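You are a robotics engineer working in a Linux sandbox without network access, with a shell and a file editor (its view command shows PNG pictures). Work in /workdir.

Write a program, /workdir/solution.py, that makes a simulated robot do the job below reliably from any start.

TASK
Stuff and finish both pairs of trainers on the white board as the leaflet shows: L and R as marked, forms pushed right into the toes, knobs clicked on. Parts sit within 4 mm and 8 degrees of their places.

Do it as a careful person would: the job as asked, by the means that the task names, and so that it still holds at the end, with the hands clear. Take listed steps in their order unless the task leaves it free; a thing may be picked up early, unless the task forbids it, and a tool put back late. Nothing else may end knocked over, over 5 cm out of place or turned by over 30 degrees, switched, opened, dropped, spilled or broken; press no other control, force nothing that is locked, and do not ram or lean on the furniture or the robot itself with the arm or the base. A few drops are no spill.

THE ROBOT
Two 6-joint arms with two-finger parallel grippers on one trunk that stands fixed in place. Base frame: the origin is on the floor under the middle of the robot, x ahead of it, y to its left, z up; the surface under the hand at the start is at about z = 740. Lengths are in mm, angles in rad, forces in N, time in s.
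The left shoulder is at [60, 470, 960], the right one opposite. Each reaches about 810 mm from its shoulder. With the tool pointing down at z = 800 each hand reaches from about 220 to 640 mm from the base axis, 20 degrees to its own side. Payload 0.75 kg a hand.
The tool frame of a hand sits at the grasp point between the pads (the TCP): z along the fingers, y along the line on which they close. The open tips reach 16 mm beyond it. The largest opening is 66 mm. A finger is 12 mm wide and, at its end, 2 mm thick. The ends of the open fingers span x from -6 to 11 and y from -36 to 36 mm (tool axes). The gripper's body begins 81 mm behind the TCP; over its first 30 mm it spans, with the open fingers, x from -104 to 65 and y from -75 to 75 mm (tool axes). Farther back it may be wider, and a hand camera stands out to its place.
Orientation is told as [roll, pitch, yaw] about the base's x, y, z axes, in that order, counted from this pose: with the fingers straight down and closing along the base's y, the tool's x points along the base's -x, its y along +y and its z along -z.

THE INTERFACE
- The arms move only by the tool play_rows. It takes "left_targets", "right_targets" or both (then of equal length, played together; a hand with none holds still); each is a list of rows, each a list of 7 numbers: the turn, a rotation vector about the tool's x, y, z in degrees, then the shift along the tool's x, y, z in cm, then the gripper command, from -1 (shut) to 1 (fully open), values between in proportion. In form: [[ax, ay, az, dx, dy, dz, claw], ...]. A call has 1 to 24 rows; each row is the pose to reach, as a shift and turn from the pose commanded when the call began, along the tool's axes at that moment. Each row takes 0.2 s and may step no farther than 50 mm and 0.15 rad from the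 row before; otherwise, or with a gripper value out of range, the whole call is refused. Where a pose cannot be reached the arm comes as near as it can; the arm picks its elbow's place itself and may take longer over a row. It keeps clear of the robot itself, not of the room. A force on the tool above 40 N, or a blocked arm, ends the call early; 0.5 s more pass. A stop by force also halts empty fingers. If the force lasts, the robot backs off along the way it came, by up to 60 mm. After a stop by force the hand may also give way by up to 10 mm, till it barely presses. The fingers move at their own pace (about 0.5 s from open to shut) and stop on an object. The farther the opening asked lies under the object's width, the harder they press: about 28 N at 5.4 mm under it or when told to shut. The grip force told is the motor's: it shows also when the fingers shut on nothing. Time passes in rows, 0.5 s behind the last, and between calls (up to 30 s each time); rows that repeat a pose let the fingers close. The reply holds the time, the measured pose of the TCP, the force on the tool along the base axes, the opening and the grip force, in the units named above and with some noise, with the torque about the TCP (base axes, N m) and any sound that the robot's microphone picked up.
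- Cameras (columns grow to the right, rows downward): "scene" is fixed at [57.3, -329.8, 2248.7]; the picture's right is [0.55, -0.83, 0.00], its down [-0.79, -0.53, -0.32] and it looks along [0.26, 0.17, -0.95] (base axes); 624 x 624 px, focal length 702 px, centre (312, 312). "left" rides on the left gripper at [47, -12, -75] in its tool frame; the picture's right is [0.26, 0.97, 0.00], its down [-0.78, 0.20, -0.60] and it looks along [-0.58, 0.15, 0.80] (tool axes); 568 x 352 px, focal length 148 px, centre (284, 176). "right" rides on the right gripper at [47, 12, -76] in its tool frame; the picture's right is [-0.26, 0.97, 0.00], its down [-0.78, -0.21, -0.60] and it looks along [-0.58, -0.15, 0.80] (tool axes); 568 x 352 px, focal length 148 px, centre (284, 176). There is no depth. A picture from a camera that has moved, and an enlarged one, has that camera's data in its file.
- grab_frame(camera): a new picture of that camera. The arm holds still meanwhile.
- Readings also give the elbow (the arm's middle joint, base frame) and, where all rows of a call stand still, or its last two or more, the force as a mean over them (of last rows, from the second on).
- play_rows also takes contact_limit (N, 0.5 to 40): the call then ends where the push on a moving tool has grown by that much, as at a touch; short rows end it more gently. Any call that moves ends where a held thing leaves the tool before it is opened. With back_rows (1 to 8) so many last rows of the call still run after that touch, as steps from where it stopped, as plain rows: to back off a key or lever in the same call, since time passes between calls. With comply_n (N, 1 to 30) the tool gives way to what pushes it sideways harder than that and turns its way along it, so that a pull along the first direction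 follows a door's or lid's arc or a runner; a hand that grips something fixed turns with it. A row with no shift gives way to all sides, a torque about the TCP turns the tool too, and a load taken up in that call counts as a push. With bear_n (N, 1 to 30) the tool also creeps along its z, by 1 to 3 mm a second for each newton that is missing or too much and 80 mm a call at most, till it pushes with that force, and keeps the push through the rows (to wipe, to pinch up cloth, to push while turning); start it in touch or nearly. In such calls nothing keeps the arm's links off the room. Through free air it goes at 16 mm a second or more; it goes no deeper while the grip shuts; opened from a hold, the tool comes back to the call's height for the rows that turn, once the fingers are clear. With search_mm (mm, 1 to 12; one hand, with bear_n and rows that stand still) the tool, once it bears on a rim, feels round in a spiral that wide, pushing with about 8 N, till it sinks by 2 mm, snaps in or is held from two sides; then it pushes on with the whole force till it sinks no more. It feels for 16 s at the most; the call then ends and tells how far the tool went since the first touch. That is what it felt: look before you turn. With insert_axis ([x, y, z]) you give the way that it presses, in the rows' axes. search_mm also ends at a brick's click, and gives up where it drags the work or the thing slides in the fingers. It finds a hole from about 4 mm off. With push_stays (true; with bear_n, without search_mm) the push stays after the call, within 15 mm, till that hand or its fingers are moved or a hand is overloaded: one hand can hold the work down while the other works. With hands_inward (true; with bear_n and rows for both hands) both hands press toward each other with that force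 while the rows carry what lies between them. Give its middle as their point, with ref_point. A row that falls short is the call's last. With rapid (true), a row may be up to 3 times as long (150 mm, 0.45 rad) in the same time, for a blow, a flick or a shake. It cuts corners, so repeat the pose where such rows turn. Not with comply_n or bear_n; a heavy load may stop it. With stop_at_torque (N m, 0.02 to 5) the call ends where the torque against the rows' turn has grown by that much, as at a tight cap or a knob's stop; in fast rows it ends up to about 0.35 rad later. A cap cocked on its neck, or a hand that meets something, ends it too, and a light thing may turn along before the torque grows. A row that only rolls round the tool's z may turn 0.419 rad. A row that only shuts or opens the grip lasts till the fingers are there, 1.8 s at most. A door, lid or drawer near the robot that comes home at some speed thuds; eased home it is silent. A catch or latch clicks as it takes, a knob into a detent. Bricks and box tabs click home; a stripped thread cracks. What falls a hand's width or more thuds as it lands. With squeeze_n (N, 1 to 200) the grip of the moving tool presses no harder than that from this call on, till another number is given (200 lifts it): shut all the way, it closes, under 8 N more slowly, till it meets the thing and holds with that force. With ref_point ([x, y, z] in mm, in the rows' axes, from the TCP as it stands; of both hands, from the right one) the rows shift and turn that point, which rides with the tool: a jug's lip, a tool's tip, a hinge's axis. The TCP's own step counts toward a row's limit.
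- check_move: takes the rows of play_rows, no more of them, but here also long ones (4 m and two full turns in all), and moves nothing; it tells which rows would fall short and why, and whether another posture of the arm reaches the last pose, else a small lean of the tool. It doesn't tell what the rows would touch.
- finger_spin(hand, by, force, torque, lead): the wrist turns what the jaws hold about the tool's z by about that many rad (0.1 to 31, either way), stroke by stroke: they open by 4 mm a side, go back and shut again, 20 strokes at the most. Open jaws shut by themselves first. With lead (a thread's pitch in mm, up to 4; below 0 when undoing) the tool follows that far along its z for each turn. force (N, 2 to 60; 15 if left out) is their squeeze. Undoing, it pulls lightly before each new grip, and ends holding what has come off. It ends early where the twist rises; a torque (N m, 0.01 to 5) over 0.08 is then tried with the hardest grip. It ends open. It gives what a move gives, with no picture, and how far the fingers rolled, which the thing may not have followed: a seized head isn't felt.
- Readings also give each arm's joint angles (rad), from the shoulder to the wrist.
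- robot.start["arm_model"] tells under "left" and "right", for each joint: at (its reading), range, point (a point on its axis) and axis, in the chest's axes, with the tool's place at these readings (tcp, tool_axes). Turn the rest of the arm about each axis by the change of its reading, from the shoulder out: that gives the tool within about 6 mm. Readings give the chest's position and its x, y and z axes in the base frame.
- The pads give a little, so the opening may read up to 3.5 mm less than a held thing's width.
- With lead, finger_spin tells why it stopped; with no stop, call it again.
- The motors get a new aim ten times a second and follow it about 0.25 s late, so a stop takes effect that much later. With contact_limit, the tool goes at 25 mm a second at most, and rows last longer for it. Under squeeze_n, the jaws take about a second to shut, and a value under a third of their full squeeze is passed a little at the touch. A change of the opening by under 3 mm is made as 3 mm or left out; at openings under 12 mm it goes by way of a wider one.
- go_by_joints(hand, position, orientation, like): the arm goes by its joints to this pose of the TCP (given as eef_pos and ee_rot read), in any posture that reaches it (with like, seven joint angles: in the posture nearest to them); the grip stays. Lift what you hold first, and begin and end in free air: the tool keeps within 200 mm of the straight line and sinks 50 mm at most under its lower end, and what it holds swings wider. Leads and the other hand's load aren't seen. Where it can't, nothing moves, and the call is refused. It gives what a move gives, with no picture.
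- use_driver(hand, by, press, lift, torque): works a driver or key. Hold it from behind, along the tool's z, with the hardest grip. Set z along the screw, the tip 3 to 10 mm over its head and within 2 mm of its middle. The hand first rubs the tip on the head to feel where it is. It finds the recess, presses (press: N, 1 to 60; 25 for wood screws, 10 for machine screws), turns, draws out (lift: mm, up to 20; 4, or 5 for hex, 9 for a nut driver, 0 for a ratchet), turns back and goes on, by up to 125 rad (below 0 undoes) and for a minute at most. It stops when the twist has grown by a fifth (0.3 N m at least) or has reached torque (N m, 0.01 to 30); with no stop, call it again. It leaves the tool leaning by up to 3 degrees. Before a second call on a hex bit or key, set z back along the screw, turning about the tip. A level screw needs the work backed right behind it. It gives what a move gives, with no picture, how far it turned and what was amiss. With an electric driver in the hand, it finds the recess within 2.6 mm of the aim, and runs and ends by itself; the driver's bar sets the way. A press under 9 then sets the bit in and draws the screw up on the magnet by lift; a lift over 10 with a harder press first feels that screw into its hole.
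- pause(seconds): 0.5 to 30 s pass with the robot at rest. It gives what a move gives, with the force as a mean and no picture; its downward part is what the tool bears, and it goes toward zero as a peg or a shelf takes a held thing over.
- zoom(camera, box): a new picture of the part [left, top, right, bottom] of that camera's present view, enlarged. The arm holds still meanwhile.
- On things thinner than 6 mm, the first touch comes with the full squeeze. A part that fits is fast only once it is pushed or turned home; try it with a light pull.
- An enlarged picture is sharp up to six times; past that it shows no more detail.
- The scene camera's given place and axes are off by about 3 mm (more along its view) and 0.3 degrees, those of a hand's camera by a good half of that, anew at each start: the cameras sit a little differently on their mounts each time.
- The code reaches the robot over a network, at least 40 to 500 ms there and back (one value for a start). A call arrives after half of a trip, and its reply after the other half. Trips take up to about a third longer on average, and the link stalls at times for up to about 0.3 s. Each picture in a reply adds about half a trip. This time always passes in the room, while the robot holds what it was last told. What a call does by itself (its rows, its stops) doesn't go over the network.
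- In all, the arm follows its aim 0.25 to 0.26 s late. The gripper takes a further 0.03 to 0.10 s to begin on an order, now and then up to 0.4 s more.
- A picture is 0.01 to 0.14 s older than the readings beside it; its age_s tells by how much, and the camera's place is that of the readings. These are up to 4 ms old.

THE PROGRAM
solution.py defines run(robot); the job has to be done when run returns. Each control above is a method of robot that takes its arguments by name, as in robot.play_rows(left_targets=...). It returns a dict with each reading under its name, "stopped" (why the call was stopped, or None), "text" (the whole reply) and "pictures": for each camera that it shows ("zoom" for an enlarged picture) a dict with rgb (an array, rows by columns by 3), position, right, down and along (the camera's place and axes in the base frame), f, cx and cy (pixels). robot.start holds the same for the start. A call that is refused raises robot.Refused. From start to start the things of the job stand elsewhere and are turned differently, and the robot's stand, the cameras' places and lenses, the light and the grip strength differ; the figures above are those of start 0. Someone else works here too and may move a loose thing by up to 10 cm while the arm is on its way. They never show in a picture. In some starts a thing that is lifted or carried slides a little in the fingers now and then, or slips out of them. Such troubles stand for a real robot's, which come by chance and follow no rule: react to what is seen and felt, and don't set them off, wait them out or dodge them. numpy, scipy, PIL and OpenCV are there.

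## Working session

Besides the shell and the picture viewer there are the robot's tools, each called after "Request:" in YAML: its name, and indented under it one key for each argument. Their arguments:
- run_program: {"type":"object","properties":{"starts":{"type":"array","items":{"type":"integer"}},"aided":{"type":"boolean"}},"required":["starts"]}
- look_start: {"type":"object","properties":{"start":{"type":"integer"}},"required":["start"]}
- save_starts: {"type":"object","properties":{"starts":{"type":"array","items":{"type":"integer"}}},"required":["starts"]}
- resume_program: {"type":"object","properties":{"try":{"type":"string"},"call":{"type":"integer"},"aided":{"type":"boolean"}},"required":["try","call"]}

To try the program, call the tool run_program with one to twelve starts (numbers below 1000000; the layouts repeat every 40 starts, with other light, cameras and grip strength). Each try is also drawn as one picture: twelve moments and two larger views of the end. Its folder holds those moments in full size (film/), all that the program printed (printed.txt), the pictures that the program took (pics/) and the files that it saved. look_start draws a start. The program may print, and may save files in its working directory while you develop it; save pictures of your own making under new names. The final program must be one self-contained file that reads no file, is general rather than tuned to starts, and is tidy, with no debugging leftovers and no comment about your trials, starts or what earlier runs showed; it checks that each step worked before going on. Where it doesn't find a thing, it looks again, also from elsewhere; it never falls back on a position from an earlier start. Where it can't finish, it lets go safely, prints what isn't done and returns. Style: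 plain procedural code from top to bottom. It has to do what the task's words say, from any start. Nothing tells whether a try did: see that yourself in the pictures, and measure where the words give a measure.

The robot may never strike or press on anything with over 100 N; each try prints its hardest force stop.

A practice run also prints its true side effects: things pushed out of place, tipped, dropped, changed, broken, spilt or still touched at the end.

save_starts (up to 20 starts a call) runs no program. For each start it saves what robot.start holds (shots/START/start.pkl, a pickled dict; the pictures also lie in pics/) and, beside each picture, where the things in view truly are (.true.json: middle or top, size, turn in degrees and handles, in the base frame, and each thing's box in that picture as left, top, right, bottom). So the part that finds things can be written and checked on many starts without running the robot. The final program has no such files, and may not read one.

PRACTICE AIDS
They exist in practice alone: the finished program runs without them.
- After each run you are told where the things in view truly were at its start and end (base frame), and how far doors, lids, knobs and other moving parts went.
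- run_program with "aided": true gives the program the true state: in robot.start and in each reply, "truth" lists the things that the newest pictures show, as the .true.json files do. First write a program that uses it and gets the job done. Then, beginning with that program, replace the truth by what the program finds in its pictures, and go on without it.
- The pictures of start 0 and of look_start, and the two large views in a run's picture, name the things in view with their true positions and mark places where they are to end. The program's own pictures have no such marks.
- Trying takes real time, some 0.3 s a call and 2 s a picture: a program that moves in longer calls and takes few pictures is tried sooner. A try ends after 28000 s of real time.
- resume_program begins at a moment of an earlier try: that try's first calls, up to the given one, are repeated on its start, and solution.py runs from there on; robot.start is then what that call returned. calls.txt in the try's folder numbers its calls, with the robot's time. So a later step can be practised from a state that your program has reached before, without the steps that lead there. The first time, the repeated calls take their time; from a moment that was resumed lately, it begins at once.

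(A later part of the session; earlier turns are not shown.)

```bash
cd /workdir; cat src/8_job.py
```

```text
# ---------------------------------------------------------------- the steps
# Each of them does one round of work and tells whether the step is done.

PAIRS = (("black", "L"), ("black", "R"), ("orange", "L"), ("orange", "R"))


def the(kind, *which):
    if not known(kind, *which):
        raise Trouble("the %s is not to be seen" % " ".join([*which, kind]))
    return known(kind, *which)[0]


def shoe_of(bay):
    return the("shoe", *PAIRS[bay])


def is_near(T, goal, distance, angle):
    return norm((T - goal)[:2, 3]) < distance and abs(wrap(heading(T) - heading(goal))) < angle


def in_the_way(thing, T):
    """The loose things that take up room which the thing needs at pose T."""
    needed = set(zip(*cells_of(apply(T, SOLID[thing.kind]))))
    return [other for other in S.things if other is not thing and not other.placed and other.kind != "card"
            and len(needed.intersection(zip(*cells_of(solid_of(other))))) > 8]


def steady(bay):
    """Whether the shoe still stands firm where it is worked on. If not, it is brought back there."""
    shoe = shoe_of(bay)
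    if is_near(shoe.pose, S.stands[bay], 16, 10 * DEG) and shoe.pose[2, 2] > np.cos(3 * DEG):
        return True
    shift_to(shoe, [from_over(S.stands[bay])])
    return False


def seat_shoe(bay):
    """Bring a shoe to its bay, look at it there and set it right."""
    shoe, goal = shoe_of(bay), bay_pose(bay)
    S.stands[bay] = goal
    for other in in_the_way(shoe, goal):
        spots = resting_places(other, room_without(other), other.pose)
        shift_to(other, [spot for spot in spots if spot.path[-1][2, 3] == TABLE])
        return False
    leg = plan(shoe, [from_over(goal)])
    if leg is None:
        raise Trouble("no way is free for the %s" % name_of(shoe))
    go_over(leg)
    shoe.placed = is_near(shoe.pose, goal, 2.0, 2.5 * DEG) and sits_level(shoe.pose)
    if shoe.placed:
        return True
    if is_near(shoe.pose, goal, 10, 6 * DEG):
        take(leg, 12)
        set_down(leg, goal)
    else:
        fetch(leg)
        set_down(leg, leg.path[-1])
    return False


def pass_ahead():
    """Move the orange left shoe to its own side now, if the black pair would bar its way."""
    shoe, second, goal = shoe_of(2), shoe_of(1), bay_pose(2)
    now, second.pose = second.pose, bay_pose(1)
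    later = plan(shoe, [from_over(goal)])
    second.pose, y = now, (inv(S.board) @ shoe.pose)[1, 3]
    if y < -230 or y > 230 and later is not None and later.cost < 6:
        return True
    spots = [spot for spot in resting_places(shoe, room_without(shoe), goal)
             if is_near(spot.path[-1], S.board @ shift(y=-350), 130, 35 * DEG)]
    return not spots or plan(shoe, spots) is None or shift_to(shoe, spots)


def leg_for(kind, places, bay):
    """The next leg for a form or knob for a bay, shared out so that the later bays are served well too."""
    the(kind)
    shoes = [shoe_of(i) for i in range(bay, 4)]
    legs = [[plan(thing, places(shoe), shoe) for thing in known(kind)] for shoe in shoes]
    costs = np.array([[40 if leg is None else leg.cost for leg in row] for row in legs], float)
    costs[0] = 1.2 * costs[0] - 1000
    return legs[0][linear_sum_assignment(costs)[1][0]]


def aim_anew(leg, shoe):
    """Look past the held thing at the shoe that it goes into, and correct its path."""
    path = inv(shoe.pose) @ leg.path
    if not sight(leg.hand, shoe, 4):
        reach(leg.hand, shoe.pose @ shift(-80, 0, 25) @ path[0] @ leg.grip)
        confirm(leg.hand, shoe)
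        reach(leg.hand, shoe.pose @ path[0] @ leg.grip)
    leg.path = shoe.pose @ path


def bring_near(bay):
    """Stand the shoe beside the board if it cannot be stuffed well in its bay."""
    shoe, _ = shoe_of(bay), the("form")
    cost = stuffing_cost(shoe, shoe.pose) - 2 * REGRIP if shoe.placed else np.inf
    spots = [spot for spot in work_places(shoe) if spot.cost < cost] if cost > 0 else []
    if np.isfinite(cost) and (not spots or plan(shoe, spots) is None):
        return True
    shoe.placed = False
    arrived, S.stands[bay] = shift_to(shoe, spots), shoe.pose
    return arrived and sits_level(shoe.pose) and any(is_near(shoe.pose, spot.path[-1], 8, 8 * DEG) for spot in spots)


def put_form(bay):
    """Slip a form into the shoe, round end first."""
    if bay in S.stuffed or not steady(bay):
        return bay in S.stuffed
    shoe, leg = shoe_of(bay), leg_for("form", form_places, bay)
    if not advance(leg):
        return False
    aim_anew(leg, shoe)
    path = leg.path @ leg.grip
    settle(leg.hand, path[0])
    press(leg.hand, *path[1:], step=5)
    if apart(where(leg.hand), path[-1]) > 8 or S.arm[leg.hand].width < 40:
        press(leg.hand, *path[-2::-1], step=6)
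        raise Trouble("the form does not go into the %s" % name_of(shoe))
    forget(leg.thing)
    S.stuffed.add(bay)
    let_go(leg, leg.path[-1], leg.path[0])
    return True


def fingers_into(shoe, choices):
    """Bring shut fingers over the collar; gives the hand and its path in the shoe."""
    cost, hand, path = plan_fingers(shoe, choices)
    if not np.isfinite(cost):
        raise Trouble("no hand gets into the %s" % name_of(shoe))
    reach(hand, shoe.pose @ path[0], 0)
    confirm(hand, shoe)
    return hand, path


def fingertip(shoe, T):
    return (inv(shoe.pose) @ T @ TIP)[:3, 3]


def steer(hand, shoe, path):
    """Follow poses in a shoe one by one, working off what the fingers drift aside. Gives the poses reached."""
    aside, reached = 0.0, []
    for T in path:
        press(hand, shoe.pose @ shift(y=aside) @ T, step=3)
        reached.append(where(hand))
        aside = np.clip(aside + 0.7 * ((T @ TIP)[1, 3] - fingertip(shoe, reached[-1])[1]), -2.5, 2.5)
    return reached


def look_into(shoe):
    """The form's pose in the shoe as it is seen from behind, or None."""
    for aside in (0, 12 * DEG):
        turn, lean = grid((0, -12, 12), (15, 28)).T * DEG
        hand = go_to_look(shoe.pose @ pose(rz(turn)) @ tool((-60, 0, 120), 0.0, lean), 3 * abs(abs(turn) - aside))
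        if hand is not None and sight(hand, shoe):
            form = form_in(look(hand, box_corners(shoe.pose, (-25, -22, 15), (0, 22, 50))), shoe)
            if form is not None:
                return form
    return None


def check_form(bay):
    """Look for a form that the fingers do not feel. If it is not in the shoe, another one has to go in."""
    if look_into(shoe_of(bay)) is None:
        S.stuffed.discard(bay)
        raise Trouble("no form is in the %s" % name_of(shoe_of(bay)))
    S.felt.add(bay)
    return False


def drag_form(bay):
    """Stroke the form forward until the fingers drop in behind it, and push it under the tongue."""
    if not (put_form(bay) and steady(bay)):
        return False
    shoe = shoe_of(bay)
    hand, (outside, over, down, ahead, up, *push) = fingers_into(shoe, STROKES)
    aside = -4 * np.sin(2 * (bearing(hand, shoe.pose[:3, 3]) - heading(shoe.pose)))
    for _ in range(16):
        glide(hand, shoe.pose @ over, step=9)
        press(hand, shoe.pose @ down, step=4)
        start = fingertip(shoe, where(hand))
        if start[2] < 47 and bay not in S.felt:
            glide(hand, shoe.pose @ outside)
            return check_form(bay)
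        S.felt.add(bay)
        if start[2] < 47:
            steer(hand, shoe, push)
            glide(hand, shoe.pose @ up, shoe.pose @ outside, step=8)
            return True
        press(hand, shoe.pose @ shift(y=aside) @ ahead, step=16)
        aside -= np.clip(0.7 * ((fingertip(shoe, where(hand)) - start)[1] - OUTWARD[shoe.side]), -2, 2)
        glide(hand, shoe.pose @ up, step=8)
        sight(hand, shoe)
    glide(hand, shoe.pose @ outside)
    raise Trouble("the form does not move in the %s" % name_of(shoe))


def push_form(bay):
    """Push the form into the toe and look at it. The first push stops short, and the next is aimed by what is seen."""
    if not steady(bay):
        return False
    shoe = shoe_of(bay)
    meet, depth, drift = S.pushes.get(bay, FIRST_PUSH)
    hand, path = fingers_into(shoe, [push_steps(meet, depth, drift)])
    press(hand, *shoe.pose @ path[1:3], step=6)
    if fingertip(shoe, where(hand))[2] > 47:
        glide(hand, shoe.pose @ path[0])
        drag_form(bay)
        return False
    press(hand, shoe.pose @ path[3], step=4)
    sight(hand, shoe)
    press(hand, *shoe.pose @ path[4:6], step=3)
    reached = steer(hand, shoe, path[6:13]) if fingertip(shoe, where(hand))[2] < 33 else [where(hand)]
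    press(hand, *shoe.pose @ path[13:], step=6)
    glide(hand, shoe.pose @ path[0], step=9)
    confirm(hand, shoe)
    deepest = max(fingertip(shoe, T)[0] for T in reached)
    felt, form = FORM_AHEAD + FORM_GAIN * deepest, look_into(shoe)
    short = FORM_HOME - (felt if form is None else min(form[0, 3], felt + 6))
    drift = 2 if form is None else np.clip(OUTWARD[shoe.side] * (33 * heading(form) - 1.9 * form[1, 3]), -4, 5)
    depth = np.clip(deepest + short / FORM_GAIN + 0.7, depth + 0.7, min(depth + 4.5, -4))
    S.pushes[bay] = np.clip(deepest - 0.5, -18, depth - 2), depth, drift
    return short < 1.4


def click_knob(bay):
    """Set a knob on the shoe's post and press until it is heard to snap."""
    if bay in S.knobbed or not steady(bay):
        return bay in S.knobbed
    shoe, leg = shoe_of(bay), leg_for("knob", knob_places, bay)
    if not advance(leg):
        return False
    aim_anew(leg, shoe)
    end, S.snapped = leg.path[-1], False
    T = lower_into(leg, end, apply(shoe.pose, POST)[2] + 0.4)
    for beyond in (22, 30, 38, 46):
        if not S.snapped:
            press(leg.hand, shift(z=-beyond) @ T, step=4)
    press(leg.hand, shift(z=1) @ where(leg.hand), step=12)
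    if not S.snapped:
        glide(leg.hand, leg.path[0] @ leg.grip, step=6)
        raise Trouble("the knob does not click on the %s" % name_of(shoe))
    forget(leg.thing)
    S.knobbed.add(bay)
    shoe.knob = True
    let_go(leg, end, shift(z=HOVER) @ end)
    return True


def hang_ring(colour):
    """Lower a ring over its peg, let go and look at it."""
    ring, rest = the("ring", colour), S.board @ shift(*PEGS[colour], BOARD_TOP)
    ring.placed = apart(ring.pose, rest) < 6
    if not ring.placed:
        leg = plan(ring, ring_places(colour))
        if advance(leg):
            lower_into(leg, leg.path[-1], TABLE + PEG_TOP)
            let_go(leg, rest, leg.path[0])
            confirm(leg.hand, ring)
    return ring.placed


def ease_stand(kind, *which):
    """Shift the card's stand a little if a ring, or the card itself, cannot be brought home well as it stands."""
    card, thing = the("card"), the(kind, *which)
    places = card_places() if thing is card else ring_places(thing.colour)
    S.stand_was = card.pose if S.stand_was is None else S.stand_was
    cost = cost_with(card, card.pose, thing, places)
    if cost < 7 or not in_stand(card):
        return True
    spots = [from_over(T, cost_with(card, T, thing, places)) for T in stand_poses(card, S.stand_was)]
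    spots = [spot for spot in spots if spot.cost < cost - 2]
    return not spots or plan(card, spots, grips=stand_grips()) is None or shift_to(card, spots, stand_grips())


def is_in_mouth(leg):
    """Whether the held card is seen to reach into the slot. It can slide and swivel in the fingers."""
    measure_grip(leg)
    points = apply(inv(S.board) @ where(leg.hand) @ inv(leg.grip), SOLID["card"])
    foot = points[points[:, 2] < SLOT_TOP - 1]
    return len(foot) > 0 and abs(foot[:, 0].mean() - SLOT) < 4.5


def put_card(card):
    """Lower the card into the slot. A tipped one is slid to the end wall, so that it drops in when let go."""
    places = card_places()
    leg = plan(card, places)
    if not advance(leg):
        return
    hand, paths = leg.hand, np.stack([spot.path for spot in places], 1)
    for aside in SPIRAL[:10]:
        measure_grip(leg)
        costs = path_costs(hand, room_without(card), paths @ leg.grip, leg.grips.parting) + [spot.cost for spot in places]
        if not np.isfinite(costs.min()):
            break
        over, end = paths[:, costs.argmin()]
        glide(hand, over @ leg.grip)
        if dip(leg, shift(0.7) @ aside @ end, TABLE + SLOT_TOP + 1) and is_in_mouth(leg):
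            swing = np.clip(0.1 * end[1, 2], -0.006, 0.006)
            press(hand, nudge(np.r_[0, 0, swing, 0, 0, 0], shoulder(hand)) @ where(hand), step=2)
            return let_go(leg, where(hand) @ inv(leg.grip), over)
        glide(hand, shift(z=(over - end)[2, 3]) @ where(hand), step=6)
    raise Trouble("the card does not go into the slot as it is held")


def nudge_card(card):
    """Push the card upright with shut fingers."""
    cost, hand, (over, behind, pushed) = plan_nudge(card)
    if not np.isfinite(cost):
        raise Trouble("no hand gets behind the card")
    reach(hand, over, 0)
    glide(hand, behind)
    press(hand, pushed, step=2)
    glide(hand, behind, over, step=6)


def slot_card():
    """Look at the card if it is at the slot, and put it in or help it down as needed."""
    card = the("card")
    if not in_stand(card):
        toward, lean, back = grid((-30, -15, 0, 15, 30), (35, 45, 55), (80, 110, 140)).T
        hand = go_to_look(slot_pose() @ tool((0, 0, 75), toward * DEG, lean * DEG) @ shift(z=-back), back / 60)
        if hand is None:
            raise Trouble("no hand gets a view of the slot")
        confirm(hand, card)
    in_slot = inv(slot_pose()) @ card.pose
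    card.placed = not in_stand(card) and in_slot[2, 3] < 4 and in_slot[2, 2] > np.cos(7.5 * DEG)
    if not card.placed:
        (nudge_card if in_slot[0, 2] < -7 * DEG and not in_stand(card) else put_card)(card)
    return card.placed


def review(bay):
    """Check from above that a shoe has stayed in its place, and set it right if not."""
    shoe = shoe_of(bay)
    park(*SIDE)
    seen = locate(look("scene", solid_of(shoe)), shoe, 7)
    return seen and is_near(shoe.pose, bay_pose(bay), 2.8, 4 * DEG) or seat_shoe(bay)


def get_ready():
    S.room = bare_room()
    for hand in SIDE:
        calibrate(hand)
    survey()
    return True


def list_steps():
    """The job in the leaflet's order: what is to be done, the step and its arguments."""
    names = ["the %s %s trainer" % pair for pair in PAIRS]
    steps = [("finding the parts", get_ready)]
    for bay, name in enumerate(names):
        steps += [("making way", pass_ahead)] * (bay == 1) + [(name + " in its bay", seat_shoe, bay)]
    for bay, name in enumerate(names):
        steps += [("a form in the toe of " + name, step, bay)
                  for step in (bring_near, put_form, drag_form, push_form, seat_shoe)]
    for bay, name in enumerate(names):
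        steps += [("a knob on " + name, step, bay) for step in (click_knob, seat_shoe)]
    for colour in PEGS:
        steps += [("making way", ease_stand, "ring", colour), ("the %s ring on its peg" % colour, hang_ring, colour)]
    steps += [("making way", ease_stand, "card"), ("the card in its slot", slot_card)]
    return steps + [("a last look at " + name, review, bay) for bay, name in enumerate(names)]


def persist(step, *arguments, recover=None):
    """Repeat a step until it is done, recovering after trouble. Tells whether it got done."""
    troubles, muddled = 0, False
    for _ in range(14):
        try:
            if muddled and recover:
                recover()
            muddled = False
            if step(*arguments):
                return True
        except (Trouble, S.robot.Refused, np.linalg.LinAlgError, cv2.error) as trouble:
            print("Trouble:", trouble)
            troubles, muddled = troubles + 1, True
            if troubles > 4:
                break
    return False


def run(robot):
    start_arms(robot)
    start_cameras()
    S.things, S.missed_at, S.stand_was = [], None, None
    S.stuffed, S.felt, S.knobbed, S.stands, S.pushes = set(), set(), set(), {}, {}
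    steps = list_steps()
    if persist(find_board):
        while steps and persist(*steps[0][1:], recover=survey):
            steps.pop(0)
        if not persist(clear_hands) and persist(unload):
            persist(clear_hands)
    print("Not done: " + "; ".join(dict.fromkeys(step[0] for step in steps)) if steps else "All done.")
```

```bash
cd /workdir; cat t103.py; cat off.py; cat exp/job.py; cat dev_tail.py | head -120
```

```text
from off import *
loadck('075_start172','03')
for tag in ('table',):
  for p in sorted(glob.glob(f'runs/075_start172/v*_{tag}.pkl'))[-2:-1]+sorted(glob.glob(f'runs/075_start172/v*_lookout.pkl'))[:4]:
    v=getview(p); table=table_colour(v)
    print(p)
    for seed in seeds(v,table,POST[2],"red",(3,5),(7,9),0.3):
        b=apply(inv(S.board),seed)
        if abs(b[1]-50)>40: continue
        x,y,z=on_ground(v,seed,POST[2])
        poses=flat(x,y,np.arange(90)*np.pi/45,z)@shift(-POST[0])
        marks=[share_of(v,table,"white",apply(T@DISC,drum(9,0)[-96::4]))+share_of(v,table,"blue",apply(T,LABEL+block((-2,-4,0),(2,4,0)))) for T in poses]
        shoe=new_thing("shoe",poses[np.argmax(marks)])
        r=search(v,shoe,3,0.1)
        fit=match_shoe(v,shoe,r,0.01,1)
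        print('  seed',b.round(0),'marks %.2f'%max(marks),show(inv(S.board)@shoe.pose),'fit',fit.met,fit.shown,show(inv(S.board)@fit.pose), read_side(v,fit.pose))
"offline helper: loads the real code"
import pickle,glob,json,sys
import util
for f in sorted(glob.glob('/workdir/src/*.py')): exec(compile(open(f).read(),f,'exec'))
np.set_printoptions(precision=2,suppress=True,linewidth=200)
def getview(path):
    d=pickle.load(open(path,'rb'))
    v=make_view(dict(rgb=d['rgb'],f=d['f'],cx=d['centre'][0]+.5,cy=d['centre'][1]+.5),d['place'])
    for k,x in d.items():
        if k!='rgb': setattr(v,k,x)
    return v
def views(run,tag='*'): return [getview(p) for p in sorted(glob.glob(f'/workdir/runs/{run}/v*_{tag}.pkl'))]
def img(v,g=0.7,mask=False):
    im=(255*(v.rgb/255)**g).astype(np.uint8)
    if mask: im[~v.free]=im[~v.free]//2+np.array([90,0,0],np.uint8)
    return im
def draw(im,v,P,col=(255,255,0),r=0,k=1):
    uv,d=pixels(v,np.asarray(P)[...,:3].reshape(-1,3))
    for (a,b),z in zip(uv,d):
        if z>5 and abs(a)<3000 and abs(b)<3000: cv2.circle(im,(int(round((a+.5)*k-.5)),int(round((b+.5)*k-.5))),r,col,-1)
    return im
def show(T):
    return '(%.1f %.1f %.1f | %s)' % (*T[:3, 3], np.round(Rotation.from_matrix(T[:3, :3]).as_euler('xyz', degrees=True), 1))
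def true_pose(t):
    return flat(*t['centre'][:2], (t['yaw'] + 90) * DEG, t['foot_top_z'][0])
def loadck(run,name):
    n,d=pickle.load(open(f'/workdir/runs/{run}/ck_{name}.pkl','rb'));vars(S).update(d);return n
# full job with logging; RESUME = (run, checkpoint) continues from a checkpoint
def nearest_truth(kind, p):
    name = {'shoe': 'trainer'}.get(kind, kind)
    ts = truths(name) if S.robot.truth else []
    return min(ts, key=lambda t: norm(np.array(t['centre']) - p)) if ts else None
MID = dict(shoe=47, form=16, knob=5.75, ring=7, card=37.5, stand=9)
def vs_truth(kind, T):
    p = apply(T, [0, 0, MID[kind]]); t = nearest_truth(kind, p)
    if t is None: return ''
    c = np.array(t['centre']) + OFF
    yaw = wrap(heading(T) - (t['yaw'] + 90) * DEG) / DEG
    if kind == 'card': yaw = (yaw + 90) % 180 - 90
    return 'truth-me %s' % np.round(c - p, 1) + (' yaw %.1f' % -yaw if kind in ('shoe', 'form', 'card') else '') + ' tilt %d/%d' % (t['tilt'], np.arccos(min(1, T[2, 2])) / DEG)
def rel(T):
    D = inv(S.board) @ T
    return '(%.1f %.1f %.1f @%.1f)' % (*D[:3, 3], heading(D) / DEG)
OFF = np.zeros(3)
def wrapped(name, after=None, before=None):
    f = globals()[name]
    def g(*a, **k):
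        if before: before(*a)
        out = f(*a, **k)
        if after: after(out, *a)
        return out
    g.__name__ = name
    globals()[name] = g
LAST = {}; MOVES = open('moves.pkl', 'wb')
def in_shoe(shoe):
    if not S.robot.truth: return ''
    s = nearest_truth('shoe', shoe.pose[:3, 3] + [0, 0, 47]); f = nearest_truth('form', apply(shoe.pose, [10, 0, 35]))
    if s is None: return ''
    out = 'shoe %s tilt %d' % (rel(shift(*OFF) @ true_pose(s)), s['tilt'])
    if f is not None:
        c = apply(inv(true_pose(s)), f['centre'])
        if norm(c) < 120 and abs(c[1]) < 40: c[1] += {'L': -0.7, 'R': 0.7}[shoe.side]; out += ' form %s yaw %.0f tilt %d' % (np.round(c, 1), wrap((f['yaw'] - s['yaw']) * DEG) / DEG, f['tilt'])
    return out
BY_TRUTH = True
def true_form(shoe):
    if not S.robot.truth: return None
    s = nearest_truth('shoe', shoe.pose[:3, 3] + [0, 0, 47]); f = nearest_truth('form', apply(shoe.pose, [10, 0, 35]))
    if s is None or f is None: return None
    F = shift(y=-0.7 * OUTWARD[shoe.side]) @ inv(true_pose(s)) @ true_pose(f)
    return F if norm(F[:2, 3]) < 70 else None
def peek(hand, tag):
    if AIDED: keep(look(hand, box_corners(where(hand), (-50, -55, -10), (50, 55, 60))), tag)
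def set_off():
    global OFF
    d = [apply(t.pose, [0, 0, MID[t.kind]]) - nearest_truth(t.kind, t.pose[:3, 3])['centre'] for t in S.things if t.kind in ('knob', 'ring', 'form')] if S.robot.truth else []
    if d and not hasattr(S, 'off'): S.off = np.r_[np.median(d, 0)[:2], 0]
    OFF = getattr(S, 'off', OFF)
def tcard():
    t = truths('card') if S.robot.truth else []; t = [x for x in t if 'stand' not in x['name']]
    return '%s tilt %d yaw %d' % (apply(inv(S.board), np.array(t[0]['centre']) + OFF).round(1), t[0]['tilt'], t[0]['yaw']) if t else 'unseen'
def cstate(T):
    D = inv(S.board) @ T; z = D[:3, 2]
    return '%s tip %.1f back %.1f yaw %.1f' % (apply(D, [0, 0, 37.5]).round(1), np.arcsin(z[1]) / DEG, -np.arcsin(z[0]) / DEG, (heading(D) / DEG + 90) % 180 - 90)
def instrument():
    wrapped('fingers_into', lambda o, *a: LAST.update(hand=o[0]))
    wrapped('fingertip', lambda p, hand, shoe: LAST.setdefault('tips', []).append('%.1f,%.0f,%.0f' % tuple(p)))
    wrapped('push_form', lambda o, b: log('  pushed', o, ' '.join(LAST.pop('tips', [])), 'next', np.round(S.pushes.get(b, 0), 1)))
    wrapped('look', lambda v, *a: LAST.update(view=v))
    wrapped('align', lambda f, *a: LAST.update(al=f))
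    def after_depth(d, v, shoe):
        v.thing = pickle.loads(pickle.dumps(shoe)); keep(v, 'arch'); log('  RESULT seen', d is not None and '%.1f,%.1f,%.1f' % (*d[:2, 3], heading(d) / DEG), in_shoe(shoe))
    wrapped('form_in', after_depth)
    wrapped('look_over_table', lambda v: keep(v, 'table'))
    wrapped('refine', lambda f, *a: LAST.update(fit=f))
    wrapped('calibrate', lambda o, h: log('cal', h, len(S.arm[h].sightings), np.round([norm((true_tool(h, q) @ true_seat(h))[:3, 3] - seen[:3, 3]) for q, seen, w in S.arm[h].sightings], 1)))
    def after_survey(o):
        if AIDED: look('scene'); set_off()
        log('survey', all_found(), rel(np.eye(4)), ' '.join(name_of(t).replace(' ', '_') + rel(t.pose) for t in S.things) if not all_found() else '', 'off', OFF)
    wrapped('survey', after_survey)
    wrapped('look_from_above', lambda v, spot: (log('lookout', spot, v is not None), v is not None and keep(v, 'lookout')))
    def after_sight(ok, hand, thing, *a):
        v, f = LAST['view'], LAST['fit']; v.thing = pickle.loads(pickle.dumps(thing)); v.before = LAST['pose']; v.board = S.board; keep(v, 'sight_' + thing.kind)
        log('  sight', name_of(thing), ok, '%d/%d' % (f.met, f.shown), rel(thing.pose), 'moved %s' % np.round((thing.pose - LAST['pose'])[:2, 3], 1), vs_truth(thing.kind, thing.pose))
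    wrapped('sight', after_sight, lambda hand, thing, *a: LAST.update(pose=thing.pose))
    wrapped('go_over', before=lambda leg: log(' leg', name_of(leg.thing), 'cost %.1f' % leg.cost, leg.hand, int(np.argmin(abs(leg.grips.poses - leg.grip).sum((1, 2)))), 'to', rel(leg.path[-1]), '' if leg.last else 'REGRIP'))
    def held(leg, tag):
        peek(leg.hand, tag); log('  ' + tag, 'width', S.arm[leg.hand].width, 'q', S.arm[leg.hand].q, vs_truth(leg.thing.kind, where(leg.hand) @ inv(leg.grip)) if AIDED else '')
    wrapped('fetch', lambda o, leg: held(leg, 'held'))
    wrapped('seek', lambda T, leg, b, d: (log('  seek FAILED') if T is None else log('  seek aside', np.round((T - b @ leg.grip)[:2, 3], 1), 'lag %.1f' % (where(leg.hand) - T)[2, 3]), held(leg, 'in')))
    wrapped('let_go', before=lambda leg, T, away: log('  let go', diff(where(leg.hand), T @ leg.grip), S.arm[leg.hand].width))
    def after_drag(o, b):
        tips = ' '.join(LAST.pop('tips', []))
        if AIDED: peek(LAST['hand'], 'collar')
        log('  dragged', tips, 'COLLAR', in_shoe(shoe_of(b)))
    wrapped('drag_form', after_drag)
    wrapped('plan_fingers', lambda o, *a: log('  fingers', '%.1f' % o[0], o[1]))
    def after_tip(p, hand, shoe):
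        peek(hand, 'tip'); log('  tip', np.round(p, 1), in_shoe(shoe))
    wrapped('come_down', lambda o, hand, T: LAST.update(down=T))
    wrapped('take', before=lambda leg, *a: LAST.update(leg=leg))
    def rec_before(hand, path, *a): LAST['mv'] = dict(hand=hand, q0=S.arm[hand].q.copy(), aim0=S.arm[hand].aim.copy(), path=np.array(path), load=S.arm[hand].load, who=[f.name for f in traceback.extract_stack()[-8:-2] if f.name != 'g'], call=S.robot.n, clock=S.robot.clock)
    def rec_after(o, hand, path, *a): pickle.dump(dict(LAST['mv'], q=S.arm[hand].q, aim=S.arm[hand].aim, F=S.robot.last.get(hand + '_ft_force'), w=S.arm[hand].width), MOVES); MOVES.flush()
    wrapped('follow', rec_after, rec_before)
    wrapped('survey', before=lambda: log('RECOVER', *[h + ' ' + diff(where(h), LAST['down']) for h in SIDE if 'down' in LAST and apart(where(h), LAST['down']) < 40]))
    wrapped('measure_grip', lambda o, leg: (keep(LAST['view'], 'grip'), log('  grip', '%d/%d' % (LAST['al'].met, LAST['al'].shown), diff(inv(leg.grip), inv(LAST['grip'])))), lambda leg: LAST.update(grip=leg.grip))
    wrapped('dip', lambda ok, leg, end, rim: leg.thing.kind == 'card' and log('  card to', cstate(end), ok, 'q', joints_for(leg.hand, end @ leg.grip)))
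    wrapped('is_in_mouth', lambda ok, leg: log('  mouth', ok, cstate(where(leg.hand) @ inv(leg.grip)), '| truth', tcard()))
    wrapped('match_card', lambda f, *a: (LAST.update(fit=f), log('  card seen', cstate(f.pose), '| truth', tcard())))
    wrapped('nudge_card', before=lambda c: log('  NUDGE'))
    global print
    print = lambda *a: (log(*a), _print(*a))
def experiment(robot):
    global AIDED
    AIDED = bool(robot.start.get('truth')) or RESUME is not None and FORCE_AIDED
    if RESUME:
        restore(robot, '/workdir/runs/%s/ck_%02d.pkl' % RESUME); first = RESUME[1]; set_off(); S.missed_at = getattr(S, 'missed_at', None)
        S.stand_was = getattr(S, 'stand_was', None); S.knobbed = getattr(S, 'knobbed', {b for b in range(4) if shoe_of(b).knob}); S.stands = getattr(S, 'stands', {b: shoe_of(b).pose for b in range(4)}); S.things = [t for t in S.things if t.kind != 'stand']
        S.felt = getattr(S, 'felt', set(S.stuffed)); S.pushes = getattr(S, 'pushes', {})
    else:
        start_arms(Counter(robot)); start_cameras(); S.things = []; S.stuffed = set(); S.knobbed = set(); S.stands = {}; S.felt = set(); S.pushes = {}; S.missed_at = S.stand_was = None; first = 0
    instrument()
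    if 'trial' in globals(): return trial()
    steps = list_steps()
    for i in range(first, min(len(steps), STOP)):
        if i > first: checkpoint('%02d' % i)
        log('STEP', i, steps[i][1].__name__, steps[i][2:], 'cpu %.0f' % time.process_time())
        if i == 0: persist(find_board)
        ok = persist(*steps[i][1:], recover=survey)
        if AIDED and steps[i][1].__name__ in ('put_form', 'click_knob'):
            keep(look('scene', box_corners(bay_pose(steps[i][2]), (-120, -60, 0), (120, 60, 90))), 'after'); log('  AFTER', in_shoe(shoe_of(steps[i][2])))
        if not ok:
            print('FAILED at', i, steps[i][0]); break
    persist(clear_hands)
    keep(look('scene', box_corners(S.board, (-150, -220, 0), (150, 220, 90))), 'end')
    if AIDED:
        for t in known('shoe'): log('END', name_of(t), in_shoe(t))
        for t in S.robot.truth:
            if t['name'].split()[-1] in ('knob', 'ring', 'card'): log('END', t['name'], rel(shift(*OFF) @ true_pose(t)), t['tilt'])

def state(hand, shoe):
    F = np.round(S.robot.last.get(hand + '_ft_force', 0))
    peek(hand, 'tip'); t1 = S.robot.truth
    s = shift(*OFF) @ true_pose(nearest_truth('shoe', shoe.pose[:3, 3] + [0, 0, 47]))
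    tg = [t for t in t1 if 'tongue' in t['name'] and norm(np.array(t['centre']) - apply(s, [2, 0, 65])) < 40]
    return 'F %s tip %s true %s tongue %s %s' % (F, np.round((inv(shoe.pose) @ where(hand) @ TIP)[:3, 3], 1), np.round((inv(s) @ where(hand) @ TIP)[:3, 3], 1), [x for k, x in tg[0].items() if k in TONGUE_KEYS] if tg else '?', in_shoe(shoe))
TONGUE_KEYS = ('now',)


# ================================================================ DEV ONLY
import pickle, time, traceback, os, glob
np.set_printoptions(precision=2, suppress=True, linewidth=180)
_LOG = open('log.txt', 'w'); _print = print
def log(*a):
    _print('[%d]' % getattr(S.robot, 'n', 0), *a, file=_LOG); _LOG.flush()
def show(T):
    return '(%.1f %.1f %.1f | %s)' % (*T[:3, 3], np.round(Rotation.from_matrix(T[:3, :3]).as_euler('xyz', degrees=True), 1))
def diff(A, B):
    return 'dp %s dr %s' % (np.round(A[:3, 3] - B[:3, 3], 1), np.round(rotvec(A @ inv(B)) / DEG, 1))
class Counter:
    def __init__(self, robot, n=0):
        self.r, self.n, self.start, self.Refused, self.truth, self.clock = robot, n, robot.start, robot.Refused, robot.start.get('truth'), 0
        self.last = robot.start
    def __getattr__(self, name):
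        f = getattr(self.r, name)
        def call(**k):
            self.n += 1
            out = f(**k)
            if out.get('truth'): self.truth = out['truth']
            self.clock = out.get('clock', self.clock); self.last = out if 'left_ft_force' in out else self.last
            return out
        return call
def checkpoint(name):
    d = {k: v for k, v in vars(S).items() if k not in ('robot', 'whole')}; d['whole'] = {n: SimpleNamespace(**{**vars(v), 'rgb': None, 'channels': None, 'free': None}) for n, v in S.whole.items()}
    pickle.dump((S.robot.n, d), open('ck_%s.pkl' % name, 'wb'))
    log('CHECKPOINT', name, 'call', S.robot.n, 'clock', S.robot.clock)
def restore(robot, path):
    n, d = pickle.load(open(path, 'rb'))
    vars(S).update(d); S.robot = Counter(robot, n)
    for a in S.arm.values(): a.load = getattr(a, 'load', 0)
KEPT = []
def keep(view, tag=''):
    v = {k: x for k, x in vars(view).items() if k not in ('channels', 'rgb', 'blurred')}
    v['rgb'] = np.clip(view.rgb, 0, 255).astype(np.uint8); v['tag'] = tag; v['call'] = S.robot.n; v['truth'] = S.robot.truth
    pickle.dump(v, open('v%04d_%s.pkl' % (S.robot.n, tag), 'wb'))
    return view
def true_pose(t):
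    return flat(*t['centre'][:2], (t['yaw'] + 90) * DEG, t['foot_top_z'][0])
def truths(name):
    return [t for t in S.robot.truth if t['name'].endswith(name)]
def run(robot):
    try:
        experiment(robot)
    except BaseException:
        _print(traceback.format_exc(), file=_LOG); _LOG.flush()
        _print(traceback.format_exc()[-300:])
```

```bash
cd /workdir; cat src/3_vision.py
```

```text
# ---------------------------------------------------------------- pictures

LIGHT, RED, WARM, BLUE = range(4)
PLATE = (176.0, 841.0)


def camera_pose(picture):
    R = np.array([picture["right"], picture["down"], picture["along"]], float).T
    return pose(Rotation.from_matrix(R).as_matrix(), picture["position"])


def make_view(picture, place):
    """A picture with its camera's true pose and the colour channels in which edges are sought."""
    rgb = np.asarray(picture["rgb"]).astype(np.float32)
    r, g, b = np.moveaxis(cv2.GaussianBlur(rgb, (0, 0), 0.8), 2, 0)
    return SimpleNamespace(rgb=rgb, place=place, f=picture["f"], centre=np.array([picture["cx"], picture["cy"]]) - 0.5,
                           size=np.array(rgb.shape[1::-1]), channels=np.stack([b, r - g, r - b, b - g]),
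                           free=np.ones(rgb.shape[:2], bool), blurred={})


def pixels(view, points):
    """Where points of the base frame show in a view, and how far ahead of it they are."""
    P = apply(inv(view.place), points)
    return view.f * P[..., :2] / np.maximum(P[..., 2:], 1e-3) + view.centre, P[..., 2]


def in_view(view, uv, depth):
    u, v = np.moveaxis(np.clip(uv, 0, view.size - 1).astype(int), -1, 0)
    return (depth > 15) & (uv > 2).all(-1) & (uv < view.size - 3).all(-1) & view.free[v, u]


def sample(channels, which, uv):
    height, width = channels.shape[1:]
    u, v = np.clip(uv[..., 0], 0, width - 1), np.clip(uv[..., 1], 0, height - 1) + height * which
    return cv2.remap(channels.reshape(-1, width), u.astype(np.float32), v.astype(np.float32), cv2.INTER_LINEAR)


def from_above(view, frame, half, grain):
    """The view laid flat on the plane of a frame: colours, where they are valid, and each cell's place."""
    x, y = np.meshgrid(np.arange(half[0], -half[0] - 1e-6, -grain), np.arange(half[1], -half[1] - 1e-6, -grain),
                       indexing="ij")
    points = apply(frame, np.stack([x, y, 0 * x], -1))
    uv, depth = pixels(view, points)
    valid = in_view(view, uv, depth)
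    uv = np.clip(uv, -1, view.size).astype(np.float32)
    return cv2.remap(view.rgb, uv[..., 0], uv[..., 1], cv2.INTER_LINEAR), valid, points


def zoom_box(whole, points):
    """The box of a camera's view that holds the points, or None if they are not in it."""
    uv, depth = pixels(whole, points)
    if (depth < 15).all():
        return None
    uv = np.clip(uv[depth >= 15], 0, whole.size)
    half = np.clip(np.max(np.ptp(uv, axis=0) / whole.size), 1 / 6, 1) * whole.size / 2
    middle = np.clip((uv.min(0) + uv.max(0)) / 2, half, whole.size - half)
    return [int(round(v)) for v in np.r_[middle - half, middle + half]]


FINGER = np.array([[x, y, z] for z, xs, thick in ((17, (-3, 10), 3.5), (-50, (-27, 35), 33))
                   for x in xs for y in (-1, thick)], float)


def hide(view, points):
    """Mark what lies behind the hull of the points as not seen."""
    hull = cv2.convexHull(np.clip(pixels(view, points)[0], -2e4, 2e4).astype(np.int32))
    view.free &= cv2.fillConvexPoly(np.zeros(view.free.shape, np.uint8), hull, 1) == 0


def mask_fingers(view, width):
    for side in (1, -1):
        hide(view, apply(view.hand, (FINGER + [0, width / 2, 0]) * [1, side, 1]))


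def mask_arms(view):
    cube = grid((-1, 1), (-1, 1), (-1, 1))
    hide(view, grid((0, PLATE[0]), (-590, 590), PLATE[1:]))
    for hand, arm in S.arm.items():
        joints = [shoulder(hand) - [0, 0, 150], shoulder(hand), elbow(hand, arm.q), apply(arm.read, [0, 0, -HAND])]
        for a, b, girth in zip(joints, joints[1:], (70, 45, 35)):
            hide(view, np.vstack([a + girth * cube, b + girth * cube]))
        hide(view, apply(arm.read, np.vstack([grid((-105, 60), (-75, 75), (-75, -140)), grid([0], (-36, 36), (16, -200))])))


def look(camera, points=None):
    """A new view from a camera, enlarged on the given points."""
    whole = S.whole[camera]
    whole.place = S.scene_place if camera == "scene" else where(camera) @ true_seat(camera)
    box = None if points is None else zoom_box(whole, points)
    if box is None or box[2] - box[0] > 0.95 * whole.size[0]:
        picture = S.robot.grab_frame(camera=camera)["pictures"][camera]
    else:
        picture = S.robot.zoom(camera=camera, box=box)["pictures"]["zoom"]
    view = make_view(picture, whole.place)
    if camera != "scene":
        view.q, view.hand = S.arm[camera].q, where(camera)
        mask_fingers(view, S.arm[camera].width)
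    return view


def look_over_table():
    """One fine view of the table, pieced together from evenly exposed enlargements of the scene camera."""
    whole = look("scene")
    uv = pixels(whole, apply(S.board, grid(np.arange(-240, 300, 20), np.arange(-620, 621, 20), (0, 90))))[0]
    rgb, tile = np.zeros((*3 * whole.size[::-1], 3), np.float32), whole.size // 3
    for cell in grid(range(3), range(3)):
        if (uv // tile == cell).all(1).sum() > 3:
            box, (left, top) = np.r_[cell * tile, cell * tile + tile], cell * whole.size
            part = S.robot.zoom(camera="scene", box=box.tolist())["pictures"]["zoom"]["rgb"]
            gain = whole.rgb[box[1]:box[3], box[0]:box[2]].mean((0, 1)) / np.mean(part, (0, 1))
            rgb[top:top + whole.size[1], left:left + whole.size[0]] = gain * part
    cx, cy = 3 * (whole.centre + 0.5)
    view = make_view(dict(rgb=rgb, f=3 * whole.f, cx=cx, cy=cy), whole.place)
    view.free = rgb.any(2)
    mask_arms(view)
    return view


# ---------------------------------------------------------------- edge models
# An edge is a row: point, tangent, channel. The channel grows toward the tangent's right.

def chain(points, step=4.0, channel=LIGHT):
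    rows = []
    points = np.asarray(points, float)
        length = norm(b - a)
        n = max(1, round(length / step))
        rows += [np.r_[a + (b - a) * (i + 0.5) / n, (b - a) / length, channel] for i in range(n)]
    return np.array(rows)


def polygon(xy, z, step=4.0, sign=1, channel=LIGHT):
    """A level polygon whose channel is lower inside (sign 1) or higher inside (sign -1)."""
    P = np.c_[xy, np.full(len(xy), z)]
    if sign * np.cross(P, np.roll(P, -1, 0))[:, 2].sum() < 0:
        P = P[::-1]
    return chain(np.vstack([P, P[:1]]), step, channel)


def circle(centre, radius, n=24, sign=1, channel=LIGHT):
    a = sign * np.arange(n) * 2 * np.pi / n
    c, s, zero = np.cos(a), np.sin(a), np.zeros(n)
    return np.c_[centre + radius * np.c_[c, s, zero], -sign * s, sign * c, zero, zero + channel]


def rectangle(x, y, half_x, half_y):
    return np.array([[-1, -1], [1, -1], [1, 1], [-1, 1]]) * [half_x, half_y] + [x, y]


def moved(T, edges):
    return np.c_[apply(T, edges[:, :3]), edges[:, 3:6] @ T[:3, :3].T, edges[:, 6]]


def project_edges(view, edges):
    uv, depth = pixels(view, edges[:, :3])
    t = pixels(view, edges[:, :3] + 0.2 * edges[:, 3:6])[0] - uv
    t /= norm(t)[:, None] + 1e-9
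    return uv, np.c_[t[:, 1], -t[:, 0]] * -1, in_view(view, uv, depth)


def find_edges(view, edges, reach):
    """For each model edge, the nearest strong step in the picture along its normal."""
    uv, n, visible = project_edges(view, edges)
    s = np.arange(-reach - 1, reach + 1.01, 0.5)
    profile = sample(view.channels, edges[:, 6:], uv[:, None] + s[:, None] * n[:, None])
    g, s = profile[:, 2:] - profile[:, :-2], s[1:-1]
    i, j = np.clip(np.argmax(g * np.exp(-0.5 * (s / reach) ** 2), 1), 1, len(s) - 2), np.arange(len(edges))
    a, b, c = g[j, i - 1], g[j, i], g[j, i + 1]
    offset = s[i] + 0.5 * np.clip(0.5 * (a - c) / np.minimum(a - 2 * b + c, -1e-6), -1, 1)
    weight = np.clip(b / 10, 0, 1) * (b > 1.8) * (b >= a) * (b >= c) * visible
    return uv + offset[:, None] * n, n, weight, visible


def align(views, model, start, doubt, reaches=(10, 6, 4, 3, 2, 2), centre=None):
    """Refine the pose of a model on the edges in the views.

    model(view, pose) gives edges in the thing's frame; doubt is how far the start may be off
    (three turns about centre, three shifts). Gives the pose, the number of edges that were met,
    their share of those in view, and the information matrix.
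    """
    centre = start[:3, 3] if centre is None else centre
    d, prior = np.zeros(6), np.diag(np.asarray(doubt, float) ** -2)
    for reach in reaches:
        T = nudge(d, centre) @ start
        shapes = [model(view, T) for view in views]
        hits = [find_edges(view, moved(T, edges), reach) for view, edges in zip(views, shapes)]
        scale = 0.25 * reach
        for _ in range(3):
            T = nudge(d, centre) @ start
            info, pull, met, shown = np.zeros((6, 6)), np.zeros(6), 0, 0
            for view, edges, (uv, n, weight, visible) in zip(views, shapes, hits):
                P = apply(T, edges[:, :3])
                now, depth = pixels(view, P)
                miss = np.sum((uv - now) * n, 1) * visible
                G = np.c_[view.f * n, -np.sum(n * (now - view.centre), 1)] / np.maximum(depth, 15)[:, None]
                G = G @ view.place[:3, :3].T * visible[:, None]
                J = np.c_[np.cross(P - centre - d[3:], G), G]
                k = weight / (1 + (miss / scale) ** 2) / max(1, scale) ** 2
                info, pull = info + J.T @ (J * k[:, None]), pull + J.T @ (k * miss)
                met, shown = met + np.sum((weight > 0) & (abs(miss) < 0.6 * reach)), shown + visible.sum()
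            d = d + np.linalg.solve(info + prior, pull - prior @ d)
    return SimpleNamespace(pose=nudge(d, centre) @ start, met=met, shown=shown, share=met / max(shown, 1), info=info)


def rate(view, edges, poses, blur):
    """How well the edges lie on steps in the picture, at each of the poses."""
    if blur not in view.blurred:
        view.blurred[blur] = np.stack([cv2.GaussianBlur(c, (0, 0), blur) for c in view.channels])
    uv, depth = pixels(view, apply_each(poses, edges[:, :3]))
    t = pixels(view, apply_each(poses, edges[:, :3] + 0.2 * edges[:, 3:6]))[0] - uv
    n = np.stack([-t[..., 1], t[..., 0]], -1) * blur / (norm(t)[..., None] + 1e-9)
    step = sample(view.blurred[blur], edges[:, 6], uv + n) - sample(view.blurred[blur], edges[:, 6], uv - n)
    return (np.clip(step, -10, 25) * in_view(view, uv, depth)).mean(1)


# ---------------------------------------------------------------- the board

FLOOR, TOP = 9.0, 17.0
BAY_FLOOR, BOARD_TOP = 8.0, 16.0
BAY_Y = (150.0, 50.0, -50.0, -150.0)
SLOT, SLOT_TOP, PEG_TOP = 119.0, 31.0, 36.0
PEGS = {"black": (-110.0, 100.0), "orange": (-110.0, -100.0)}
GLYPH = {"L": [np.array([[17.3, 12], [-17.3, 12], [-17.3, -13.7], [-11.9, -13.7], [-11.9, 5], [17.3, 5]])],
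         "R": [np.array([[16.6, 14.2], [-16.7, 14.2], [-16.7, 7.4], [-3.9, 7.4], [-3.9, -1], [-16.7, -8.9],
                         [-16.7, -16.3], [-3, -7.5], [-0.7, -11.5], [3.8, -14.5], [8.9, -14.7], [13.3, -12.5],
                         [15.6, -9], [16.6, -4.6]]),
               np.array([[11.3, 7.5], [11.3, -2.8], [10.9, -5.4], [8.7, -7.7], [4.2, -7.7], [2.4, -6.3],
                         [1.3, -4.3], [1.3, 7.5]])]}


def letter(name, x, y, z, scale, step=4.0):
    return np.vstack([polygon(xy * scale + [x, y], z, step, 1 - 2 * i) for i, xy in enumerate(GLYPH[name])])


def board_edges():
    parts = []
    for name, y in zip("LRLR", BAY_Y):
        parts += [polygon(rectangle(-34, y, 25, 15), FLOOR, 5), letter(name, 41, y, FLOOR + 0.2, 1),
                  letter(name, -116.1, y, TOP + 0.1, 0.5, 3)]
    for s in (1, -1):
        parts += [chain([[128.1 * s, 190 * s, TOP], [128.1 * s, -190 * s, TOP]], 8),
                  chain([[-116 * s, 202.1 * s, TOP], [116 * s, 202.1 * s, TOP]], 8)]
    return np.vstack(parts)


BOARD = board_edges()


def spot_board(view):
    """The board's rough pose, by matching a drawing of it to the view laid flat."""
    grain = 2.5
    drawing = np.ones((int(250 / grain), int(396 / grain), 3), np.float32)
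    for i, (name, y) in enumerate(zip("LRLR", BAY_Y)):
        shapes = [(rectangle(-34, y, 25, 15), (0.85, 0.35, 0.15) if i > 1 else (0.2, 0.2, 0.2)),
                  (GLYPH[name][0] + [41, y], (0.2, 0.2, 0.2))]
        for xy, colour in shapes:
            cells = (np.array(drawing.shape[1::-1]) - 1) / 2 - xy[:, ::-1] / grain
            cv2.fillPoly(drawing, [np.round(cells).astype(np.int32)], colour)
    found = []
    for yaw in np.arange(-12, 13, 3) * DEG:
        rgb, _, points = from_above(view, flat(520, 0, yaw, TABLE + FLOOR), (350, 500), grain)
        score = cv2.matchTemplate(rgb, drawing, cv2.TM_CCOEFF_NORMED)
        i, j = np.unravel_index(score.argmax(), score.shape)
        found.append((score.max(), *points[i + len(drawing) // 2, j + drawing.shape[1] // 2, :2], yaw))
    return flat(*max(found)[1:])


def box_corners(T, low, high):
    return apply(T, grid(*zip(low, high)))


def fix_board(rough):
    """Fix the board's pose near a rough one and correct the scene camera's place on it."""
    view = look("scene", box_corners(rough, (-150, -220, 0), (150, 220, 20)))
    fit = align([view], lambda *_: BOARD, rough, [0.004, 0.004, 0.05, 8, 8, 4], (14, 10, 6, 4, 3, 2, 2))
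    if fit.met < 250 or fit.share < 0.55:
        return False
    S.board = flat(*fit.pose[:2, 3], heading(fit.pose))
    S.scene_place = S.board @ inv(fit.pose) @ S.scene_place
    return True


def sight_board(hand, view, span):
    """Locate the hand's camera on the board, seeking over span rad, and refit the arm's errors."""
    eye, start = view.place[:3, 3], S.board
    if span:
        steps = np.arange(-span, span + 1e-6, 0.014)
        turns = grid(steps, steps, steps[::2]) @ view.place[:3, :3].T
        poses = np.array([nudge(np.r_[w, 0, 0, 0], eye) @ start for w in turns])
        start = poses[rate(view, BOARD[::3], poses, 3).argmax()]
    fit = align([view], lambda *_: BOARD, start, [0.05] * 3 + [15] * 3, (14, 10, 6, 4, 3, 2, 2), eye)
    if fit.met < 110 or fit.share < 0.6:
        return False
    spread = np.linalg.inv(fit.info) * 0.3 + np.diag([0.0012] * 3 + [0.3] * 3) ** 2
    S.arm[hand].sightings.append((view.q, S.board @ inv(fit.pose) @ view.place, np.linalg.inv(np.linalg.cholesky(spread))))
    fit_errors(hand)
    return True


def start_cameras():
    pictures = S.robot.start["pictures"]
    S.whole = {name: make_view(pictures[name], camera_pose(pictures[name])) for name in ("scene", *SIDE)}
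    S.scene_place = S.whole["scene"].place
```

```bash
cd /workdir; python3 t103.py; grep -v "lookout\|fingers" runs/075_start172/log.txt | sed -n 1,60p | cut -c1-220
```

```text
runs/075_start172/v0183_table.pkl
  seed [51. 44. 78.] marks 1.33 (44.3 87.4 8.0 | [  0.    0.  -83.8]) fit 36 146 (40.6 87.7 8.2 | [ -0.    0.3 -78.4]) L
  seed [-187.   12.   78.] marks 0.56 (-168.7 -25.1 0.0 | [  0.    0.  116.2]) fit 29 146 (-169.0 -24.0 -0.0 | [  0.   -0.1 116.6]) None
runs/075_start172/v0186_lookout.pkl
  seed [61. 44. 78.] marks 1.14 (11.1 43.4 8.0 | [0.  0.  4.2]) fit 55 94 (10.6 41.9 7.0 | [-0.7  3.1  3. ]) None
runs/075_start172/v0188_lookout.pkl
  seed [59. 44. 78.] marks 1.34 (10.8 40.2 8.0 | [0.  0.  8.2]) fit 66 137 (9.5 43.3 6.5 | [0.1 2.6 2.5]) None
runs/075_start172/v0190_lookout.pkl
runs/075_start172/v0192_lookout.pkl
[0] STEP 0 get_ready () cpu 0
[19] cal left 7 [0.4 0.3 0.4 0.3 0.3 0.3 0.3]
[35] cal right 7 [0.2 0.3 0.1 0.3 0.2 0.4 0.2]
[35] RECOVER
[46] survey True (-589.8 -64.0 -740.0 @0.2)  off [ 2.99 -2.43  0.  ]
[46] CHECKPOINT 01 call 46 clock 81.6
[46] STEP 1 seat_shoe (0,) cpu 6
[46]  leg black L shoe cost 7.7 right 95 to (-35.0 -50.0 16.0 @-90.0) REGRIP
[48]   sight black L shoe True 114/142 (36.8 -318.3 0.0 @162.6) moved [-0.1 -1.1] truth-me [ 1.3  2.1 -0. ] yaw 0.6 tilt 0/0
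[57]   held width 18.7 q [ 0.75  0.84  0.89 -0.    0.88 -0.06] truth-me [-0.4  1.3 -0.1] yaw 0.0 tilt 0/0
[63]   let go dp [ 0.3 -0.8 -0.3] dr [-0.1  0.1 -0.5] 18.7
[65]  leg black L shoe cost 3.5 left 27 to (3.3 150.0 8.0 @-0.0) 
[70]   sight black L shoe True 110/132 (-33.7 -50.3 16.1 @-90.8) moved [ 1.3 -0.3] truth-me [-1.3  0.1 -0.1] yaw 0.0 tilt 0/0
[82]   held width 18.7 q [ 0.61  0.84  0.98 -0.7   1.09  1.4 ] truth-me [-1.6 -1.6  0.1] yaw 0.9 tilt 0/0
[90]   let go dp [-1.4  0.7  0.1] dr [0.1 0.2 0. ] 18.7
[92]  leg black L shoe cost 3.1 left 4 to (3.3 150.0 8.0 @-0.0) 
[94]   sight black L shoe True 95/134 (1.4 150.1 8.0 @0.5) moved [-1.9  0.1] truth-me [-0.9 -0.4  0. ] yaw 0.7 tilt 0/0
[94] CHECKPOINT 02 call 94 clock 166.2
[94] STEP 2 pass_ahead () cpu 7
[94] CHECKPOINT 03 call 94 clock 166.2
[94] STEP 3 seat_shoe (1,) cpu 7
[94]  leg black R shoe cost 6.3 left 93 to (65.0 500.0 0.0 @150.0) REGRIP
[96]   sight black R shoe True 79/127 (85.5 475.0 -0.0 @-99.2) moved [-0.6  0.6] truth-me [-1.2  0.   0. ] yaw 0.4 tilt 0/0
[104]   held width 18.7 q [-0.28  0.85  0.85  0.21  1.43 -1.61] truth-me [-1.7  1.2  0.1] yaw 1.2 tilt 0/0
[111]   let go dp [-0.1  0.5  0.1] dr [0.1 0.2 0.5] 18.7
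[113]  leg black R shoe cost 3.3 left 215 to (3.3 50.0 8.0 @-0.0) 
[116]   sight black R shoe True 104/138 (65.5 502.4 -0.0 @151.3) moved [0.5 2.4] truth-me [-2.3 -0.4  0. ] yaw -0.1 tilt 0/0
[126] Trouble: the left arm was stopped: stopped in row 5 (left hand): the held thing left the tool; the commanded pose is now the measured one
[126] RECOVER left dp [ 2.3 -1.7 24.9] dr [ 0.1 -0.9  0.7]
[137] survey True (-589.8 -64.0 -740.0 @0.2)  off [ 2.99 -2.43  0.  ]
[137]  leg black R shoe cost 3.3 left 206 to (3.3 50.0 8.0 @-0.0) 
[140]   sight black R shoe False 7/146 (64.7 507.7 0.3 @154.6) moved [0. 0.] truth-me [-23.5 -63.   -0.3] yaw 0.6 tilt 0/0
[140] Trouble: the black R shoe is not where it was
[140] RECOVER
[150] survey True (-589.8 -64.0 -740.0 @0.2)  off [ 2.99 -2.43  0.  ]
[150]  leg black R shoe cost 3.2 left 215 to (3.3 50.0 8.0 @-0.0) 
[152]   sight black R shoe True 98/136 (42.9 444.9 0.0 @155.1) moved [1.  3.4] truth-me [-1.5 -0.1 -0. ] yaw 0.2 tilt 0/0
[162]   held width 18.7 q [ 0.52  0.91  0.8   0.17  0.92 -0.33] truth-me [ 1.  -2.7 -3.3] yaw 6.3 tilt 4/0
[171]   let go dp [ 2.5 -0.8  4.7] dr [-1.2 -1.   0.8] 18.7
[172] Trouble: the left arm was stopped: out of reach
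[172] RECOVER left dp [3.2 0.1 5.6] dr [-0.9 -1.3  0.9]
[242] survey False (-589.8 -64.0 -740.0 @0.2) black_L_shoe(1.4 150.1 8.0 @0.5) orange_L_shoe(104.4 288.5 -0.1 @-1.2) orange_R_shoe(85.0 -466.5 -0.1 @175.3) card(-173.3 -139.3 5.0 @-66.5) form(-114.5 409.4 0.0 @84.3) form
[242] Trouble: the black R shoe is not to be seen
[242] RECOVER
[307] survey False (-589.8 -64.0 -740.0 @0.2) black_L_shoe(1.4 150.1 8.0 @0.5) orange_L_shoe(104.4 288.5 -0.1 @-1.2) orange_R_shoe(85.0 -466.5 -0.1 @175.3) card(-173.3 -139.3 5.0 @-66.5) form(-114.5 409.4 0.0 @84.3) form
[307] Trouble: the black R shoe is not to be seen
[307] FAILED at 3 the black R trainer in its bay
[309] END black L shoe shoe (0.5 149.7 8.0 @1.2) tilt 0
[309] END orange L shoe shoe (103.0 290.1 0.0 @-0.8) tilt 0
[309] END orange R shoe shoe (86.7 -466.0 0.0 @175.2) tilt 0
[309] END black size ring (-190.7 -73.0 0.0 @-99.8) 0
[309] END orange size ring (-178.9 -18.0 0.0 @108.2) 0
[309] END yellow lot card (-172.5 -138.9 5.0 @114.2) 0
[309] END lacing knob (-174.8 220.1 0.0 @7.2) 0
[309] END lacing knob (-191.4 116.0 0.0 @-157.8) 0
[309] END lacing knob (-204.1 36.0 0.0 @32.2) 0
[309] END lacing knob (-147.1 40.2 0.0 @112.2) 0
```

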